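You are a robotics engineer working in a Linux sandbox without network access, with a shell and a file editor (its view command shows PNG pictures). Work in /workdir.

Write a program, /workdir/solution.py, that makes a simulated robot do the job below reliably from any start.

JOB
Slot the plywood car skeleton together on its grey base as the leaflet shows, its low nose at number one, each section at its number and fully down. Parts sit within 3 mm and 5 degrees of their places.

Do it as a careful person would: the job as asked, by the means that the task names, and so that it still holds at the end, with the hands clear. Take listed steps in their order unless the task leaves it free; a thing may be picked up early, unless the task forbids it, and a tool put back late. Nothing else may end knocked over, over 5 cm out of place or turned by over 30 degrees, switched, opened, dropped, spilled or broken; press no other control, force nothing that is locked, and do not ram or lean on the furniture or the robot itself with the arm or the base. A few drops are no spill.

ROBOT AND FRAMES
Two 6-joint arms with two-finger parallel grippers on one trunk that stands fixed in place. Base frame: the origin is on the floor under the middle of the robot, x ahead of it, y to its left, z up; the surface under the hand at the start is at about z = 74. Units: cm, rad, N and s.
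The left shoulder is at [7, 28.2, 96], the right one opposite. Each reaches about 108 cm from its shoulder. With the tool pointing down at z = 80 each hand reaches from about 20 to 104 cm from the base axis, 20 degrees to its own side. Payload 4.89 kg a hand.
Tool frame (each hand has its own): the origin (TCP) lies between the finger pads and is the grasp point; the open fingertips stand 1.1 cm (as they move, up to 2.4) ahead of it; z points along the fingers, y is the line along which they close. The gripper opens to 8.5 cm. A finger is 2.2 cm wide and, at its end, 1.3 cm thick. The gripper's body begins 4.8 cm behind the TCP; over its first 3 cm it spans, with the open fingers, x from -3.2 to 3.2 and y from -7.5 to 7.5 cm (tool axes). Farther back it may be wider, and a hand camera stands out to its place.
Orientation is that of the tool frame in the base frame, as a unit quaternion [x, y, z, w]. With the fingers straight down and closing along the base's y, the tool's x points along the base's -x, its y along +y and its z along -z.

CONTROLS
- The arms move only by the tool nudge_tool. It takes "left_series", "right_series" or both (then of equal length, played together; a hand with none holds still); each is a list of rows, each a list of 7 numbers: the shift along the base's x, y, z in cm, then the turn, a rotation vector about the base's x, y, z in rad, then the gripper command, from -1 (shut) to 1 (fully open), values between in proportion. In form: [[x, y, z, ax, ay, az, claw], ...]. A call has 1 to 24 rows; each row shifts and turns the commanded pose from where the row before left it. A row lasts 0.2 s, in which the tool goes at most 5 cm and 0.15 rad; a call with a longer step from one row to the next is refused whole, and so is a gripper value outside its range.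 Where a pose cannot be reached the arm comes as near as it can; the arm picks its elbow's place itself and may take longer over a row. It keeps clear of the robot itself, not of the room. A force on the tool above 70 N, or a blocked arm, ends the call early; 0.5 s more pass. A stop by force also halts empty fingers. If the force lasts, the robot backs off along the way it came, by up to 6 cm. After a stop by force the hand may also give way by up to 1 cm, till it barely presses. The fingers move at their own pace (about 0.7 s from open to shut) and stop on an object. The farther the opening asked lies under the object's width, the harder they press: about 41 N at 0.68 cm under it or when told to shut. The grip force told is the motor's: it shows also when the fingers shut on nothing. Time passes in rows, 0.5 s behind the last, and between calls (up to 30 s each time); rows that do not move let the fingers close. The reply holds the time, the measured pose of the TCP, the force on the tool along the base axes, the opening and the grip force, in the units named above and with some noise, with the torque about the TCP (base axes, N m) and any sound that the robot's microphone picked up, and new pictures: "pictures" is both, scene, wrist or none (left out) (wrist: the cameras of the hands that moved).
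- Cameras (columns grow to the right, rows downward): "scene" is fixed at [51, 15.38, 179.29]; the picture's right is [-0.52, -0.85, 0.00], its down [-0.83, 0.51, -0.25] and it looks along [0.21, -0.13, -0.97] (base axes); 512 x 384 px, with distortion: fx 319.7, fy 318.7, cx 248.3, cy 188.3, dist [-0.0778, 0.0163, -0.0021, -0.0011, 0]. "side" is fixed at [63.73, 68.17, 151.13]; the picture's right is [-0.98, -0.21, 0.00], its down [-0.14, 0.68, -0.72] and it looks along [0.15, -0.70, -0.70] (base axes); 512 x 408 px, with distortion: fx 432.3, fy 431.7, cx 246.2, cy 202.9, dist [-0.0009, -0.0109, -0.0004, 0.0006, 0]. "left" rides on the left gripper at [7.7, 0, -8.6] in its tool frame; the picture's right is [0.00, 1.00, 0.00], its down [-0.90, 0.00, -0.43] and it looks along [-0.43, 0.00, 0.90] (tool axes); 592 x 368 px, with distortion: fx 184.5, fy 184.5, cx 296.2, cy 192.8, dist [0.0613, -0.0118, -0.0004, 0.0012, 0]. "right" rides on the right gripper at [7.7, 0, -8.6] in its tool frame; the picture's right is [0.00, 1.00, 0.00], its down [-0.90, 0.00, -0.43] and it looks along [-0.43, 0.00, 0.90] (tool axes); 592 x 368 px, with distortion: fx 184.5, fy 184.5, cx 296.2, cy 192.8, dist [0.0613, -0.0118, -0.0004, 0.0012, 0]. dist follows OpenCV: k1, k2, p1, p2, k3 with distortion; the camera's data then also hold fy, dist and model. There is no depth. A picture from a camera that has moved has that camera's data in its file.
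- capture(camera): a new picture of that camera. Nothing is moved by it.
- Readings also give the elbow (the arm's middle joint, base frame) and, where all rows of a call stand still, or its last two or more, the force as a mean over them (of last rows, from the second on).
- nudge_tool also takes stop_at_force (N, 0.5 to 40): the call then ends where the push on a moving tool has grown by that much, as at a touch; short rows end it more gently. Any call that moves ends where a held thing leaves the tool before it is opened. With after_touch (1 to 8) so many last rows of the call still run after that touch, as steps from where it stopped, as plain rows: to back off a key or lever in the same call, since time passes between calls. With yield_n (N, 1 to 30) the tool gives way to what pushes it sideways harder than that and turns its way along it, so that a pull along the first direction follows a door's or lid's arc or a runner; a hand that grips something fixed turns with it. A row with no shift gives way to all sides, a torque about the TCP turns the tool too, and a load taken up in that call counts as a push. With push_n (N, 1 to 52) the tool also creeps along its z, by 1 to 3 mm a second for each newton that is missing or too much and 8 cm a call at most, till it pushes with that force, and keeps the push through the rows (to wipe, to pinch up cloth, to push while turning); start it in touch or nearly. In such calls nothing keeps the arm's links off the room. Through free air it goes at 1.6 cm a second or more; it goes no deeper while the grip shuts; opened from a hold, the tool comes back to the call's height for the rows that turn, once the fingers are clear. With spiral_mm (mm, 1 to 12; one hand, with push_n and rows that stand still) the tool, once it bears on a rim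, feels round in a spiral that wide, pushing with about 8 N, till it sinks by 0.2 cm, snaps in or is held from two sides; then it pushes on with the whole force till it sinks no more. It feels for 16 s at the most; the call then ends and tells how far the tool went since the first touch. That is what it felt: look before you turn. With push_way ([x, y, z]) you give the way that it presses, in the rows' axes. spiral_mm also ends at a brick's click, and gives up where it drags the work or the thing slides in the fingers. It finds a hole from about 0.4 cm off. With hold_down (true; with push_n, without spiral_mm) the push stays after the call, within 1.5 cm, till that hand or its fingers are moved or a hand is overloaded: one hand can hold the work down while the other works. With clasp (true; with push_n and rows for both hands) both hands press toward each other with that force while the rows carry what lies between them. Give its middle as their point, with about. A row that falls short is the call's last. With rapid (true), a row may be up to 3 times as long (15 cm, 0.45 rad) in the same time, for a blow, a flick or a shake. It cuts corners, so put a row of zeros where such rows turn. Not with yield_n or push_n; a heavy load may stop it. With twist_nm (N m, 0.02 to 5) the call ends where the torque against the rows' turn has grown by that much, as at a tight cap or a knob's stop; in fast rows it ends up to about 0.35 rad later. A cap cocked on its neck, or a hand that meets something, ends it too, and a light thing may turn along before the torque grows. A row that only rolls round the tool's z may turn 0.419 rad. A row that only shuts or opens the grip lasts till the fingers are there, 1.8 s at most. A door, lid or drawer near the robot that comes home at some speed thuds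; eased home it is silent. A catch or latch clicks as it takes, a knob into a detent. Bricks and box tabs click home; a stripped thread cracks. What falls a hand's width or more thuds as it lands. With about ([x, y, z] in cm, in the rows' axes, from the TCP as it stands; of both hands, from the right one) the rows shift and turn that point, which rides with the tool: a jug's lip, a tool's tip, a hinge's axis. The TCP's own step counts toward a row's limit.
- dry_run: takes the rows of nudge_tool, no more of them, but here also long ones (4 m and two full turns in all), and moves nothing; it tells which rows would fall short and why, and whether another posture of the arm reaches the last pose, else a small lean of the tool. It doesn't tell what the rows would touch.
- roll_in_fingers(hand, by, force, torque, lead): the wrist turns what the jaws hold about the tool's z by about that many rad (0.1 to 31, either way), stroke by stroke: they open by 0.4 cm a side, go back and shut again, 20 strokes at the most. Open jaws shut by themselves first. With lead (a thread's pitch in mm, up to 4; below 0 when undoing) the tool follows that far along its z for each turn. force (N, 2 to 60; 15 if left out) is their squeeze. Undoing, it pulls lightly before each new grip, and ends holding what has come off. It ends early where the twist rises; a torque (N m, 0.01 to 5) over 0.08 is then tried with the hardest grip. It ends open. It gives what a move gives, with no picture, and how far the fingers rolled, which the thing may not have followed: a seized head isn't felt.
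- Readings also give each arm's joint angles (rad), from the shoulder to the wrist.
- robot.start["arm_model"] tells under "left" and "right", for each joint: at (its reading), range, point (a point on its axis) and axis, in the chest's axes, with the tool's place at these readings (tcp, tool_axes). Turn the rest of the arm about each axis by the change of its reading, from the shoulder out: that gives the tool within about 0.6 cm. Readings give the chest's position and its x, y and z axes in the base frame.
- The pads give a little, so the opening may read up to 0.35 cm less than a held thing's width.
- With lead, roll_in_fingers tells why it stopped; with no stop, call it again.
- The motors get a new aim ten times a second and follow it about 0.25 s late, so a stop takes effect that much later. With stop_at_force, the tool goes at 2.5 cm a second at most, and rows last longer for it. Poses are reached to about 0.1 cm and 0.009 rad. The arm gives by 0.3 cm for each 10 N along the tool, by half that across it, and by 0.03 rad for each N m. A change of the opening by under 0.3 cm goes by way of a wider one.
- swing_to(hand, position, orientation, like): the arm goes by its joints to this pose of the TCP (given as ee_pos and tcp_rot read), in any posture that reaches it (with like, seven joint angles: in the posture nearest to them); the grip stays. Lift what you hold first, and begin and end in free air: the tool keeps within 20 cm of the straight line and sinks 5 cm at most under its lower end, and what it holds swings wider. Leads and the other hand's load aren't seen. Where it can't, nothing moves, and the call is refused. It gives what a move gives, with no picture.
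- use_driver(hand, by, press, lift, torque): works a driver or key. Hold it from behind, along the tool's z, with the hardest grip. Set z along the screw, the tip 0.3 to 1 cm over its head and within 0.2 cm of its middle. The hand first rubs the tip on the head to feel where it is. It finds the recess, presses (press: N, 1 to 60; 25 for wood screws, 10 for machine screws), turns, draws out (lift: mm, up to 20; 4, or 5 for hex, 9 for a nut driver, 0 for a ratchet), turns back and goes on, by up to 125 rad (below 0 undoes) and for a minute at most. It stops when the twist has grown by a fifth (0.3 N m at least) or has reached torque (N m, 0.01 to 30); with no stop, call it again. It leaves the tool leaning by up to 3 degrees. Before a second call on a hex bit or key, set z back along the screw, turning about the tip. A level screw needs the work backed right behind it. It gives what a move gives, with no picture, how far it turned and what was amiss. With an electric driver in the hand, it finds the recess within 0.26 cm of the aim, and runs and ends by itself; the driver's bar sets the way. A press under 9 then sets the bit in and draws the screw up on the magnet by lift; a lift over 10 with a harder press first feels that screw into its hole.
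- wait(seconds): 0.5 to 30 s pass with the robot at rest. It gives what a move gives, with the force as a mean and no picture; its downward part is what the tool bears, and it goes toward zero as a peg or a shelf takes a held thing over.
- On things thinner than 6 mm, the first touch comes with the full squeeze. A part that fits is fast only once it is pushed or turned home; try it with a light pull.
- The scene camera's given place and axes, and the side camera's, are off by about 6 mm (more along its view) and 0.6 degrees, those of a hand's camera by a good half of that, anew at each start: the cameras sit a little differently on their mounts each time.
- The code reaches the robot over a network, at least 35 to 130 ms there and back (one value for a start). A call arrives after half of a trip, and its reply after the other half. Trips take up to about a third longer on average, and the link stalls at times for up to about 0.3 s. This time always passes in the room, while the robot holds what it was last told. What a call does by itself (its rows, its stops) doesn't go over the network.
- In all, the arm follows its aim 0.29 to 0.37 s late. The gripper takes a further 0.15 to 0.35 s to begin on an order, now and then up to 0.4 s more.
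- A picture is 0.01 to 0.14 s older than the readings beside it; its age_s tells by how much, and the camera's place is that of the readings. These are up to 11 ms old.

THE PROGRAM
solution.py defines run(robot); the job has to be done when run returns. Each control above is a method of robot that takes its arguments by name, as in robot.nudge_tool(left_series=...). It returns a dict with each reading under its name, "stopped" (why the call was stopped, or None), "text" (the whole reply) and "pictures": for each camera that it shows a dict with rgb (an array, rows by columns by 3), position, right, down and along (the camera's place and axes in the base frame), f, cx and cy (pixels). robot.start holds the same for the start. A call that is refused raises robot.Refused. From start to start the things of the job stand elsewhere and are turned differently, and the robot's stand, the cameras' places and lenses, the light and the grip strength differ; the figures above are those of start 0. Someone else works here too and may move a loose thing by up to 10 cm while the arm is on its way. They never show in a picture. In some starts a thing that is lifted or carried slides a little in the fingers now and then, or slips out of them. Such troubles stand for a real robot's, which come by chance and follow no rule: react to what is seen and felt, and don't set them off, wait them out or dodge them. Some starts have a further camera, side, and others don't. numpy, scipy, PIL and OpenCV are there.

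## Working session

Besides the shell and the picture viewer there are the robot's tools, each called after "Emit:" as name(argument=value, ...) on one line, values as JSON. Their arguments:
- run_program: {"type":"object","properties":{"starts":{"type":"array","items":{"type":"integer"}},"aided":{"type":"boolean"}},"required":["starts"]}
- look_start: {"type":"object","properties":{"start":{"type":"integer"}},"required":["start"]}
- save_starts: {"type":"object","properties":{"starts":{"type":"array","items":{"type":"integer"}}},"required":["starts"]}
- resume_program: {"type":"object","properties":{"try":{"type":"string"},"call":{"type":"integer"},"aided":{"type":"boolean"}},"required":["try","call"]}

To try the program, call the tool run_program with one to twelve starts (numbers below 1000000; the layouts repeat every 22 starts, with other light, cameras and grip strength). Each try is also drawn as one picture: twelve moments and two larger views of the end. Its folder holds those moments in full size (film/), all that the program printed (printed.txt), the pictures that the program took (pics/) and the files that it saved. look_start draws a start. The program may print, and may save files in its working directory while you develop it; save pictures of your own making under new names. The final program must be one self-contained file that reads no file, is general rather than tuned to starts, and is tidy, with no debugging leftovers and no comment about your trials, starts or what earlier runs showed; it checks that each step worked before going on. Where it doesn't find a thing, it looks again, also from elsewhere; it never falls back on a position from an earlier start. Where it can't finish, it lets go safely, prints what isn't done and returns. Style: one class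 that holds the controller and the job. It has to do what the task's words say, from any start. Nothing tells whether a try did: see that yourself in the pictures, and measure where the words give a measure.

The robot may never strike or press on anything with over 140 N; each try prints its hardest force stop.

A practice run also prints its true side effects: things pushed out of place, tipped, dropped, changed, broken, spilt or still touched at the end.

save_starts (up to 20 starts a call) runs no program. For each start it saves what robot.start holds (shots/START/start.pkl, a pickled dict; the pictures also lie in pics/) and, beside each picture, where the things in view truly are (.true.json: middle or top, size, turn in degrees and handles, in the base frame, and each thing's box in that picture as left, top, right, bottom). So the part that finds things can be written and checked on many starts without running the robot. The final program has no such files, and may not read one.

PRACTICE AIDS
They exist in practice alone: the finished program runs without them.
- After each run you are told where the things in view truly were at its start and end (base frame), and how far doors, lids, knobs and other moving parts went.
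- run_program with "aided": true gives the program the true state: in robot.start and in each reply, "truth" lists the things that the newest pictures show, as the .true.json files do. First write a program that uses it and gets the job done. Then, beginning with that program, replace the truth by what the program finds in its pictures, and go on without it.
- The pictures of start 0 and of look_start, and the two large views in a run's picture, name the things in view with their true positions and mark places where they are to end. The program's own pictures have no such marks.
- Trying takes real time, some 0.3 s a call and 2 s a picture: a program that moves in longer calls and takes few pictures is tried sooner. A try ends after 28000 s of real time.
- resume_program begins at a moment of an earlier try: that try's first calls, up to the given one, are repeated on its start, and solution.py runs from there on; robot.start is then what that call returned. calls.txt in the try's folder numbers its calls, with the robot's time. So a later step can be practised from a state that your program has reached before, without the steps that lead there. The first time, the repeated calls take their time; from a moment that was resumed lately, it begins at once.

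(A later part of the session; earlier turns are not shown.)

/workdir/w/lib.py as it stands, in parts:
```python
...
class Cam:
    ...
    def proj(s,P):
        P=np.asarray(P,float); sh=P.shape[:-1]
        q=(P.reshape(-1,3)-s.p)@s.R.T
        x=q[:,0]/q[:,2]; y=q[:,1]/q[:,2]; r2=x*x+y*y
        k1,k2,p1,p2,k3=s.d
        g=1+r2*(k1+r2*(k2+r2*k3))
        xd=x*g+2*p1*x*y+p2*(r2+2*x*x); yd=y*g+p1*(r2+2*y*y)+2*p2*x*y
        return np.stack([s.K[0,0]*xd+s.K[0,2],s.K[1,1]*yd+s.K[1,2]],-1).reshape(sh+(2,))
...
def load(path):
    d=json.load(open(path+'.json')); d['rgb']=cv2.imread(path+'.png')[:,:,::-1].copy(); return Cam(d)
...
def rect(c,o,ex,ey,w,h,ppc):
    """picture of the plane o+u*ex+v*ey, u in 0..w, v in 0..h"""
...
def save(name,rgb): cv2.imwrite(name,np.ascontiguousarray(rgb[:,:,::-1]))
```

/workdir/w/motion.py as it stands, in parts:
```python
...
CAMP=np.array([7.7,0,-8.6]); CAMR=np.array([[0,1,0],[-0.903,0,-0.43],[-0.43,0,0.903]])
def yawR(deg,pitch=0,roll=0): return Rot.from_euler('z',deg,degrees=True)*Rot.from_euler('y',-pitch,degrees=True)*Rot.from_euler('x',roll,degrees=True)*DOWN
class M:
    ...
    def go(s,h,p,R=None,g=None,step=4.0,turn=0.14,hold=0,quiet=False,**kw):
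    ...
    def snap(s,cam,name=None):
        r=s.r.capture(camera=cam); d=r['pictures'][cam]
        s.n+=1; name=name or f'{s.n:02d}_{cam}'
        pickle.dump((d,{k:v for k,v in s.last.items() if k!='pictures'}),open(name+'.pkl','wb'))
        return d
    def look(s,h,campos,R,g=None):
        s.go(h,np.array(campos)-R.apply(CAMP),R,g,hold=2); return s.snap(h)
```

```bash
cd /workdir; cat > w/ba1.py <<'E'
import sys,glob; sys.path.insert(0,'/workdir/w')
from lib import *
from scipy.optimize import least_squares
from scipy.ndimage import map_coordinates, gaussian_filter
run=sys.argv[1]
views=[]
for f in sorted(glob.glob(run+'/*.pkl')):
    d,r=pickle.load(open(f,'rb')); h=f.split('_')[-1][:-4]
    if h in('left','right'): views.append((h,Cam(d),r))
def corrected(c,x):
    import copy; k=copy.copy(c)
    k.p=c.p+c.R.T@x[:3]; k.R=Rot.from_rotvec(x[3:6]).as_matrix()@c.R
    return k
def disc(c,P,rad=0.95):
    # fit the disc's rim in the plane
    img=c.rgb.astype(np.float32)
    cen=np.array(P,float)
    for it,w in enumerate((0.7,0.4,0.3)):
        a=np.linspace(0,2*np.pi,40,endpoint=False); t=np.linspace(-w,w,41)
        dirs=np.stack([np.cos(a),np.sin(a),0*a],1)
        Q=cen+dirs[:,None,:]*(rad+t)[None,:,None]
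        uv=c.proj(Q).astype(np.float32)
        if uv[...,0].min()<2 or uv[...,0].max()>589 or uv[...,1].min()<4 or uv[...,1].max()>365: return None
        S=cv2.remap(img,uv[...,0],uv[...,1],cv2.INTER_CUBIC)
        ch=np.stack([S[...,0]-S[...,1],S[...,2]-S[...,1]],-1)
        g=np.linalg.norm(np.gradient(ch,axis=1),axis=2)
        k=g.argmax(1); 
        wgt=np.clip(g-0.5*g.max(1,keepdims=True),0,None)*(np.abs(np.arange(41)[None]-k[:,None])<8)
        r=(wgt*t).sum(1)/(wgt.sum(1)+1e-9)
        A=np.c_[dirs[:,:2],np.ones(40)]; W=np.ones(40)
        for _ in range(6):
            s=np.linalg.lstsq(A*W[:,None],r*W,rcond=None)[0]; e=r-A@s; W=1/np.sqrt(1+(e/0.04)**2)
        cen[:2]+=s[:2]
    if np.median(np.abs(e))>0.03 or abs(s[2])>0.1 or np.median(g.max(1))<1: return None
    return c.proj(cen),rad+s[2]
D=np.array([(64.1,0.5+12.9-4.3*i,75.6) for i in range(6)])
x={'left':np.zeros(6),'right':np.zeros(6)}
for rnd in range(2):
    obs=[]
    for vi,(h,c,r) in enumerate(views):
        k=corrected(c,x[h])
        for i in range(6):
            o=disc(k,D[i])
            if o is not None: obs.append((vi,i,o[0],o[1]))
    def res(p):
        xs={'left':p[:6],'right':p[6:12]}; P=p[12:].reshape(-1,3)
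        ks=[corrected(c,xs[h]) for h,c,r in views]
        return np.concatenate([ks[vi].proj(P[i])-uv for vi,i,uv,_ in obs])
    s=least_squares(res,np.r_[x['left'],x['right'],D.ravel()],loss='soft_l1',f_scale=0.3)
    x={'left':s.x[:6],'right':s.x[6:12]}; D=s.x[12:].reshape(-1,3)
    e=s.fun.reshape(-1,2)
    print(len(obs),'rms',np.sqrt((e**2).mean()),np.median([o[3] for o in obs]))
np.set_printoptions(precision=3,suppress=True)
print(x);print(D)
for vi in range(len(views)):
    m=[j for j,o in enumerate(obs) if o[0]==vi]
    if m: print(vi,views[vi][0],len(m),e[m].mean(0),e[m].std(0))
pickle.dump(x,open('/workdir/w/he0.pkl','wb'))
E
python3 w/ba1.py runs/004_start0
```

```text
131 rms 0.16792444762979064 0.964239203546273
133 rms 0.1579455902189259 0.9457831415782363
{'left': array([-0.245, -0.032,  0.027,  0.004,  0.001, -0.003]), 'right': array([ 0.169, -0.068, -0.175,  0.004, -0.002, -0.005])}
[[64.141 13.082 76.047]
 [64.136  8.885 76.045]
 [64.133  4.686 76.042]
 [64.128  0.49  76.03 ]
 [64.119 -3.695 76.035]
 [64.117 -7.893 76.034]]
0 left 6 [-0.024 -0.117] [0.08  0.027]
1 left 6 [-0.107 -0.106] [0.261 0.033]
2 left 6 [ 0.097 -0.082] [0.048 0.068]
3 left 6 [-0.04   0.229] [0.121 0.057]
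4 left 6 [-0.024  0.095] [0.119 0.051]
5 left 5 [0.002 0.182] [0.124 0.1  ]
6 left 4 [-0.043  0.232] [0.092 0.071]
7 left 4 [0.097 0.162] [0.099 0.077]
8 left 5 [ 0.128 -0.077] [0.042 0.098]
9 left 6 [0.107 0.044] [0.149 0.099]
10 left 3 [-0.424 -0.192] [0.089 0.153]
11 left 3 [-0.151 -0.22 ] [0.094 0.062]
12 left 6 [ 0.205 -0.129] [0.096 0.125]
13 right 6 [-0.041 -0.017] [0.043 0.063]
14 right 6 [-0.031  0.045] [0.039 0.163]
15 right 5 [ 0.007 -0.037] [0.031 0.043]
16 right 6 [ 0.146 -0.173] [0.135 0.094]
17 right 6 [-0.036 -0.164] [0.035 0.065]
18 right 4 [ 0.027 -0.03 ] [0.059 0.064]
19 right 4 [-0.021 -0.1  ] [0.03 0.17]
20 right 6 [-0.14 -0.08] [0.07  0.101]
21 right 5 [0.059 0.123] [0.031 0.02 ]
22 right 6 [0.219 0.218] [0.032 0.091]
23 right 3 [-0.09  0.14] [0.016 0.047]
24 right 4 [0.131 0.035] [0.046 0.072]
25 right 6 [-0.125  0.098] [0.094 0.056]
```

```bash
cd /workdir; cat >> w/lib.py <<'E'
import copy,glob
def corrected(c,x):
    k=copy.copy(c)
    k.p=c.p+c.R.T@x[:3]; k.R=Rot.from_rotvec(x[3:6]).as_matrix()@c.R
    return k
def views(run,he=None):
    out=[]
    for f in sorted(glob.glob(run+'/[0-9]*.pkl')):
        d,r=pickle.load(open(f,'rb')); h=f.split('_')[-1][:-4]
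        c=Cam(d)
        if he and h in he: c=corrected(c,he[h])
        c.r=r; c.h=h; out.append(c)
    return out
def grid(c,o,ex,ey,w,h,ppc,labs=(0,0,1,1),gain=1.0,step=1):
    im=np.clip(rect(c,o,ex,ey,w,h,ppc)*float(gain),0,255).astype(np.uint8)
    for u in np.arange(np.ceil(min(labs[0],labs[0]+w*labs[2])),max(labs[0],labs[0]+w*labs[2]),step):
        px=int(round((u-labs[0])/labs[2]*ppc-.5))
        for v in np.arange(np.ceil(min(labs[1],labs[1]+h*labs[3])),max(labs[1],labs[1]+h*labs[3]),step):
            py=int(round((v-labs[1])/labs[3]*ppc-.5)); cv2.circle(im,(px,py),1,(0,255,255),-1)
            if px<ppc*step: cv2.putText(im,f'{v:g}',(2,py+4),0,.4,(255,255,0),1)
        cv2.putText(im,f'{u:g}',(px-6,12),0,.4,(255,255,0),1)
    return im
E
python3 - <<'E'
import sys; sys.path.insert(0,'/workdir/w')
from lib import *
he=pickle.load(open('/workdir/w/he0.pkl','rb'))
V=views('/workdir/runs/004_start0',he)
B=np.array([72,0.5,0])
ims=[grid(V[i],(82,20,76.0),(0,-1,0),(-1,0,0),39,20,48,(19.5,10,-1,-1),1.4) for i in (12,0)]
save('/workdir/w/a.png',np.vstack(ims))
E
```

```text
(no output)
```

View /workdir/w/a.png

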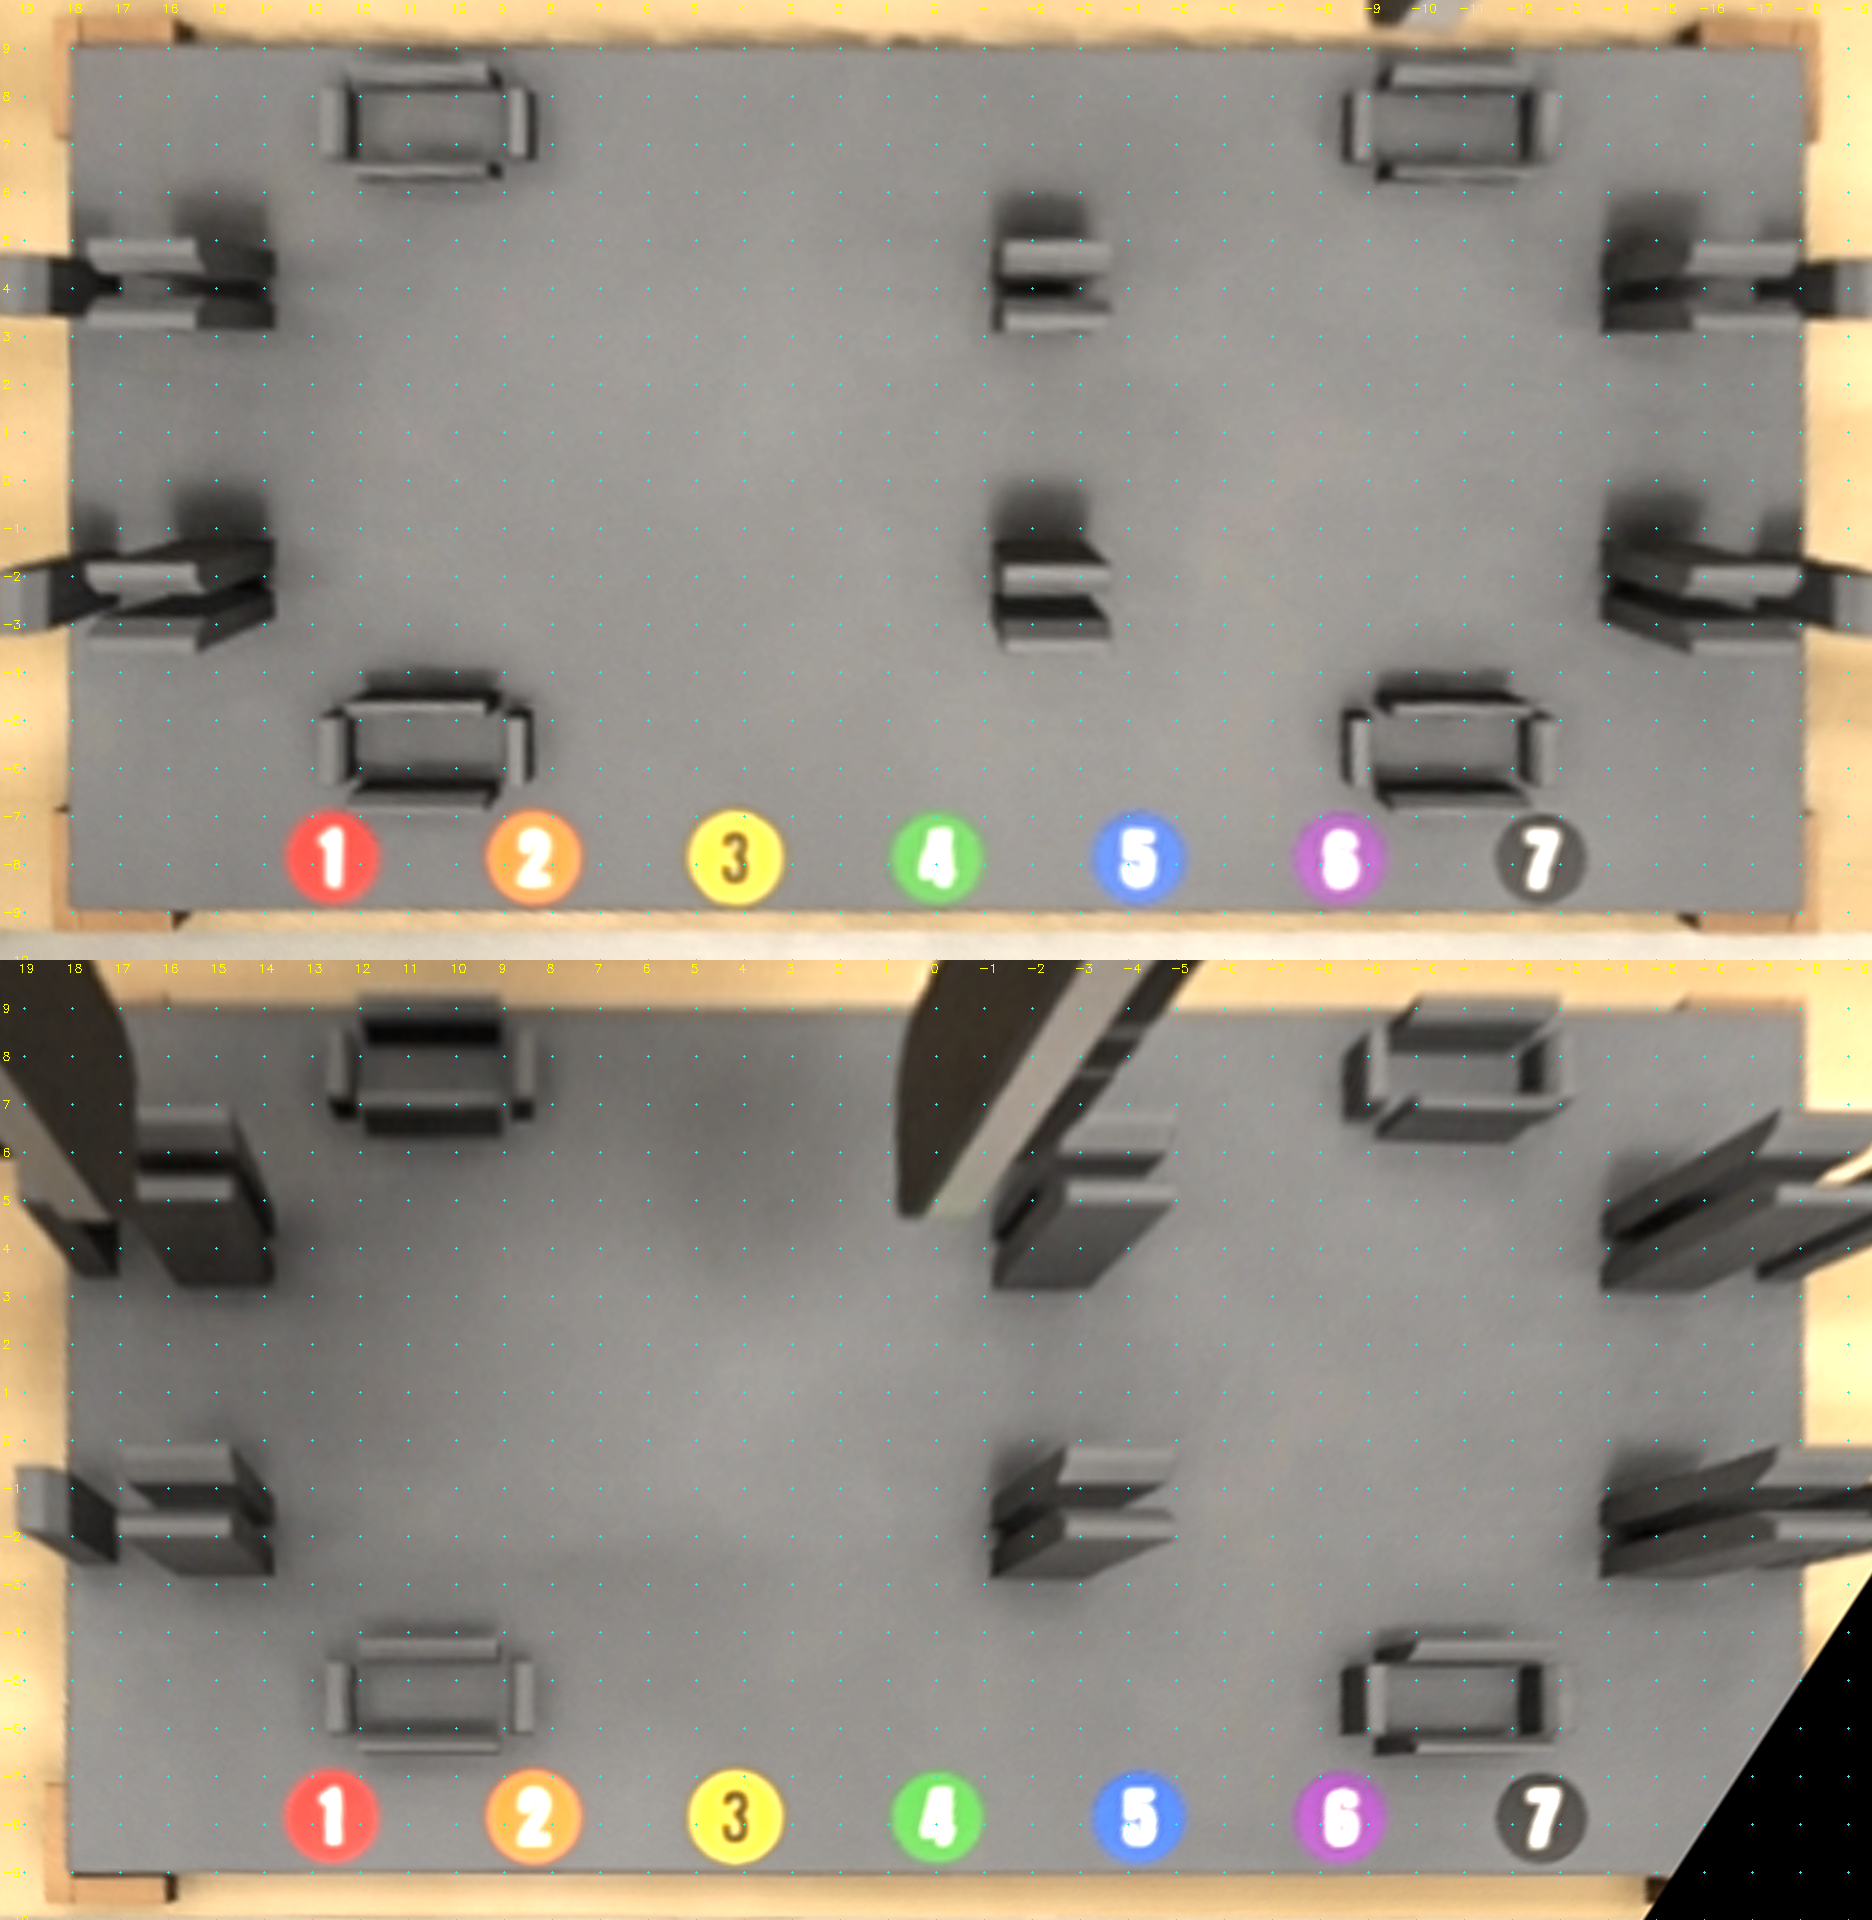

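```bash
cd /workdir; cat w/motion.py > solution.py; cat >> solution.py <<'E'
def run(robot):
    m=M(robot)
    G=lambda w: w/8.5*2-1
    m.go('right',[58,-30,105],hold=2)
    # face-on views of the profile
    R=yawR(0,55)
    m.go('left',[65,20,100],R)
    for y in (10,0,-9): m.look('left',(70,y,86),R)
    m.go('left',[70,20,102],R)
    h='left'
    Y=yawR(-90)
    m.go(h,[70,29.5,100],Y,G(1.6))
    m.go('right',[62,-15,100],yawR(90,50))
    m.go('right',[72,0,96],yawR(90,50))
    for x,H in [(69.7,5.6),(79.1,6.6),(93.2,9.3),(83.8,10.6),(88.5,10.3),(74.4,9.5),(65.0,7.8)]:
        top=74.8+H
        m.go(h,[x,29.5,92],Y,G(1.6)); m.snap(h)
        z=top+2.4-1.5
        m.go(h,[x,29.5,z],Y,stop_at_force=5)
        m.go(h,[x,29.5,z],Y,-1,hold=4); m.snap(h)
        m.go(h,[x,29.5,z+3],Y,step=1)
        m.go(h,[x,29.5,z+14],Y); m.snap(h)
        m.go(h,[72,14,z+14],yawR(0),hold=2); m.snap('right')
        m.go(h,[x,29.5,z+14],Y)
        m.go(h,[x,29.5,z+3.5],Y)
        m.go(h,[x,29.5,z-0.3],Y,stop_at_force=5)
        m.go(h,m.cmd[h][0],Y,G(1.6),hold=3)
        m.go(h,[x,29.5,92],Y)
E
python3 - <<'E'
import sys; sys.path.insert(0,'/workdir/w')
from motion import *
R=yawR(0,55); print(np.array([70,0,86])-R.apply(CAMP), R.apply([0,0,1]), R.apply(CAMR[2]))
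R=yawR(90,50); print(np.array([72,0,96])+R.apply(CAMP), R.apply([0,0,1]), R.apply(CAMR[2]))
E
```

```text
[81.46124614  0.         87.37471339] [ 0.81915204  0.         -0.57357644] [ 0.98633216  0.         -0.16570414]
[ 72.         -11.53744681  95.62943123] [ 1.11022302e-16  7.66044443e-01 -6.42787610e-01] [ 1.71862524e-16  9.68136804e-01 -2.51038101e-01]
```

Emit:
run_program(starts=[0])

```text
start 0: the program ran to its end; ended at 184 s after 117 calls; force stops 0; side effects: none; picture: runs/005_start0/film.png
truly, at the start (base frame, cm): wooden wheel disc middle [65.5, -23.4, 77.5], turned -131.0 degrees; wooden wheel disc middle [75.5, -35.8, 74.7], turned 178.0 degrees; wooden wheel disc middle [93.9, -26.0, 77.5], turned 57.0 degrees; wooden wheel disc middle [91.1, -35.2, 76.7], turned 86.0 degrees; plywood side profile middle [87.1, 0.5, 80.7], turned -90.0 degrees; plywood side profile middle [92.6, 0.5, 80.7], turned -90.0 degrees; plywood section middle [69.7, 29.5, 77.6], turned -90.0 degrees; plywood section middle [79.1, 29.5, 78.1], turned -90.0 degrees; plywood section middle [93.2, 29.5, 79.4], turned -90.0 degrees; plywood section middle [83.8, 29.5, 80.1], turned -90.0 degrees; plywood section middle [88.5, 29.5, 79.9], turned -90.0 degrees; plywood section middle [74.4, 29.5, 79.5], turned -90.0 degrees; plywood section middle [65.0, 29.5, 78.7], turned -90.0 degrees; grey skeleton base middle [72.0, 0.5, 76.7], turned -90.0 degrees; skeleton project board middle [79.1, 4.0, 75.7], turned -90.0 degrees
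truly, at the end (base frame, cm): wooden wheel disc middle [65.5, -23.4, 77.5], turned -131.0 degrees; wooden wheel disc middle [75.5, -35.8, 74.7], turned 178.0 degrees; wooden wheel disc middle [93.9, -26.0, 77.5], turned 57.0 degrees; wooden wheel disc middle [91.1, -35.2, 76.7], turned 86.0 degrees; plywood side profile middle [87.1, 0.5, 80.7], turned -90.0 degrees; plywood side profile middle [92.6, 0.5, 80.7], turned -90.0 degrees; plywood section middle [69.7, 29.2, 77.6], turned -90.0 degrees; plywood section middle [79.1, 29.3, 78.1], turned -90.0 degrees; plywood section middle [93.2, 29.4, 79.4], turned -90.0 degrees; plywood section middle [83.8, 29.5, 80.1], turned -90.0 degrees; plywood section middle [88.5, 29.7, 79.9], turned -90.0 degrees; plywood section middle [74.4, 29.5, 79.5], turned -90.0 degrees; plywood section middle [65.0, 29.7, 78.7], turned -90.0 degrees; grey skeleton base middle [72.0, 0.5, 76.7], turned -90.0 degrees; skeleton project board middle [79.1, 4.0, 75.7], turned -90.0 degrees; car skeleton leaflet middle [112.7, 9.3, 87.3], turned -103.0 degrees
 -1.0, 0.0] op 1.58
l 144.3 [74.4 29.5 85.2] e [ 0.11 -0.24  0.15] [-1  4  3] F [-0.1, -0.8, -0.3] op 0.41
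l 145.7 [74.4 29.5 88.2] e [ 0.04 -0.18  0.01] [-1  4  3] F [-0.1, 0.6, -0.3] op 0.41
l 147.0 [74.4 29.5 99.2] e [-0.12 -0.09  0.23] [-1  4  3] F [-0.6, 0.1, -0.4] op 0.41
l 150.7 [72.  14.  99.2] e [ 0.07 -0.02 -0.03] [-4 -4 -2] F [-0.3, -0.6, 0.3] op 0.41
l 154.1 [74.4 29.5 99.2] e [ 0.15 -0.05 -0.05] [1 4 1] F [-0.2, 0.0, -0.6] op 0.41
l 155.4 [74.4 29.5 88.7] e [ 0.09 -0.24  0.04] [4 7 0] F [0.3, -0.6, -0.9] op 0.41
STOPPED stopped in row 1 (left hand): the force on the tool changed by as much as was asked; the commanded pose now lies on the row's line, as far along as the tool got ["left joints allow a turn about the tool's z of: [1.396, -4.538]", "stopped in row 1 (left hand): the force on the tool changed by as much as was asked; the commanded pose now lies on the row's line, as far along as the tool got"]
l 157.8 [74.4 29.5 84.9] e [-0.01 -0.19  0.47] [1 4 0] F [0.4, -0.1, 0.7] op 0.41
l 159.3 [74.39 29.31 85.37] e [0.02 0.02 0.08] [1 4 0] F [0.4, -0.8, 0.5] op 1.59
l 160.4 [74.4 29.5 92. ] e [-0.02  0.01 -0.18] [3 0 0] F [0.0, 0.2, 0.4] op 1.59
l 161.8 [65.  29.5 92. ] e [ 0.12  0.08 -0.34] [ 1 -1  0] F [-0.3, -1.2, -0.3] op 1.59
l 166.0 [65.  29.5 83.5] e [ 0.04 -0.05 -0.11] [3 0 0] F [-0.6, -0.4, 0.3] op 1.59
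l 168.1 [65.  29.5 83.5] e [ 0.04 -0.05 -0.12] [3 0 0] F [-0.2, 0.5, 0.4] op 0.41
l 169.5 [65.  29.5 86.5] e [ 0.1  -0.01  0.01] [3 0 0] F [-0.3, 0.3, -0.5] op 0.41
l 170.8 [65.  29.5 97.5] e [ 0.01  0.49 -0.02] [3 0 0] F [-0.6, 0.5, -0.2] op 0.41
l 174.4 [72.  14.  97.5] e [ 0.17  0.28 -0.03] [ 2 -2 -2] F [0.6, 0.1, -0.5] op 0.41
l 177.6 [65.  29.5 97.5] e [0.11 0.15 0.04] [ 0 -3  0] F [0.0, -0.7, -0.3] op 0.41
l 179.0 [65.  29.5 87. ] e [0.09 0.11 0.06] [ 1 -4  0] F [0.1, -0.3, -0.5] op 0.41
STOPPED stopped in row 1 (left hand): the force on the tool changed by as much as was asked; the commanded pose now lies on the row's line, as far along as the tool got ["left joints allow a turn about the tool's z of: [1.396, -4.538]", "stopped in row 1 (left hand): the force on the tool changed by as much as was asked; the commanded pose now lies on the row's line, as far along as the tool got"]
l 181.3 [65.  29.5 83.2] e [0.14 0.13 0.54] [1 4 0] F [0.1, -0.3, -0.3] op 0.41
l 182.8 [65.14 29.63 83.74] e [-0.01  0.01  0.  ] [-4 -4  0] F [0.6, -0.1, -0.1] op 1.57
l 184.2 [65.  29.5 92. ] e [-0.02  0.04  0.02] [-3 -6  0] F [0.3, 0.1, 0.0] op 1.57
```

```bash
cd /workdir; grep -v STOPPED runs/005_start0/printed.txt | sed -n 9,36p | cut -c1-200; python3 - <<'E'
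import sys; sys.path.insert(0,'/workdir/w')
from lib import *
he=pickle.load(open('/workdir/w/he0.pkl','rb'))
V=views('/workdir/runs/005_start0',he)
print(len(V))
ims=[grid(V[i],(86.9,19,88.8),(0,-1,0),(0,0,-1),37,15,50,(18.5,14,-1,-1),1.2) for i in (0,1,2)]
save('/workdir/w/a.png',np.vstack(ims[:2]))
ims=[]
for k in range(7):
    c=V[3+4*k+3]; p=np.array(c.r['left_ee_pos']); R=Rot.from_quat(c.r['left_tcp_rot'])
    H=[5.6,6.6,9.3,10.6,10.3,9.5,7.8][k]
    zb=0.9+H
    o=p+R.apply([8.5,-0.2,zb-12])
    ims.append(grid(c,o,R.apply([-1,0,0]),R.apply([0,0,1]),17,13,36,(-8.5,12,1,-1),1.2))
ims+= [ims[0]*0]*2
save('/workdir/w/b.png',np.vstack([np.hstack(ims[r*3:r*3+3]) for r in range(3)]))
save('/workdir/w/c.png',np.vstack([np.hstack([V[3+4*k+j].rgb[::-1,::-1] for j in range(3)]) for k in (0,1,3)]))
E
```

```text
r 21.1 [72.  0. 96.] e [-0.01  0.09  0.12] [ 1 -1  1] F [0.7, -0.2, -0.4] op 8.53
l 22.4 [69.7 29.5 92. ] e [-0.04 -0.05  0.2 ] [-4  1 -1] F [0.5, -0.2, -0.8] op 1.58
l 27.5 [69.7 29.5 81.3] e [-0.04  0.2   0.14] [-4  1 -1] F [-0.1, -0.4, 0.5] op 1.58
l 29.6 [69.7 29.5 81.3] e [-0.04  0.2   0.14] [-4  1 -1] F [1.1, 0.5, 0.2] op 0.39
l 31.1 [69.7 29.5 84.3] e [-0.07  0.1   0.11] [-4  1 -1] F [0.0, -0.5, 0.7] op 0.39
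l 32.5 [69.7 29.5 95.3] e [-0.08 -0.11  0.05] [-4  1 -1] F [0.1, 0.0, 0.7] op 0.39
l 36.1 [72.  14.  95.3] e [-0.14  0.04 -0.02] [ 0  0 -6] F [0.3, 0.4, 0.1] op 0.39
l 39.3 [69.7 29.5 95.3] e [-0.1  -0.08  0.21] [ 3 -3  3] F [-0.5, 0.5, 0.3] op 0.39
l 40.6 [69.7 29.5 84.8] e [ 0.13 -0.12  0.17] [ 3 -3  3] F [0.2, 0.5, -0.6] op 0.39
l 42.4 [69.7 29.5 81. ] e [ 0.13 -0.15  1.89] [3 0 3] F [-1.1, 0.2, -0.8] op 0.39
l 44.0 [69.83 29.35 82.89] e [0.05 0.01 0.05] [-4  1 -6] F [-0.2, 0.9, -0.4] op 1.62
l 45.3 [69.7 29.5 92. ] e [-0.17  0.08  0.24] [-4  1 -6] F [-0.4, 0.2, -0.8] op 1.62
l 46.6 [79.1 29.5 92. ] e [-0.22  0.31  0.11] [-3  6 -6] F [-0.3, 0.8, 0.4] op 1.62
l 51.1 [79.1 29.5 82.3] e [-0.21  0.26  1.42] [-6  3 -6] F [-0.1, 0.4, 0.7] op 1.62
l 52.9 [79.1 29.5 82.3] e [0.17 0.15 1.42] [  4 -16   3] F [0.8, 4.6, 27.7] op 0.02
l 54.3 [79.1 29.5 85.3] e [-0.12 -0.06 -0.8 ] [ 4 -1  3] F [0.1, 0.4, 0.0] op 0.02
l 55.6 [79.1 29.5 96.3] e [-0.06 -0.01 -0.04] [ 3 -3  3] F [0.1, 0.2, 0.2] op 0.02
l 59.2 [72.  14.  96.3] e [-0.01 -0.01 -0.12] [ 2 -6  0] F [-0.7, 0.8, 0.6] op 0.02
l 62.5 [79.1 29.5 96.3] e [ 0.02 -0.01  0.09] [0 0 0] F [0.4, -0.6, -0.7] op 0.02
l 63.8 [79.1 29.5 85.8] e [-0.03 -0.19 -0.1 ] [-1  4  0] F [0.0, -0.1, 0.2] op 0.02
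l 65.7 [79.1 29.5 82. ] e [-0.02 -0.17  1.78] [-1  1  0] F [0.6, -0.2, 1.3] op 0.02
l 67.2 [79.08 29.33 83.78] e [-0.01  0.    0.  ] [-1  1  0] F [0.2, -0.1, 0.3] op 1.59
l 68.5 [79.1 29.5 92. ] e [0.05 0.02 0.21] [-1 -1  0] F [0.0, -0.3, 0.3] op 1.59
l 70.0 [93.2 29.5 92. ] e [ 0.03  0.05 -0.05] [-3  0  0] F [-0.2, -0.7, 0.6] op 1.59
l 73.6 [93.2 29.5 85. ] e [0.08 0.18 0.18] [-1 -1  0] F [-0.3, -0.9, 0.5] op 1.59
l 75.8 [93.2 29.5 85. ] e [0.08 0.17 0.19] [-1 -1  0] F [0.0, 0.5, -0.9] op 0.42
l 77.2 [93.2 29.5 88. ] e [0.06 0.2  0.08] [-1 -1  0] F [-0.5, -0.1, 0.3] op 0.42
l 78.5 [93.2 29.5 99. ] e [0.05 0.23 0.12] [-1 -4  0] F [-0.7, 0.5, -0.9] op 0.42
31
```

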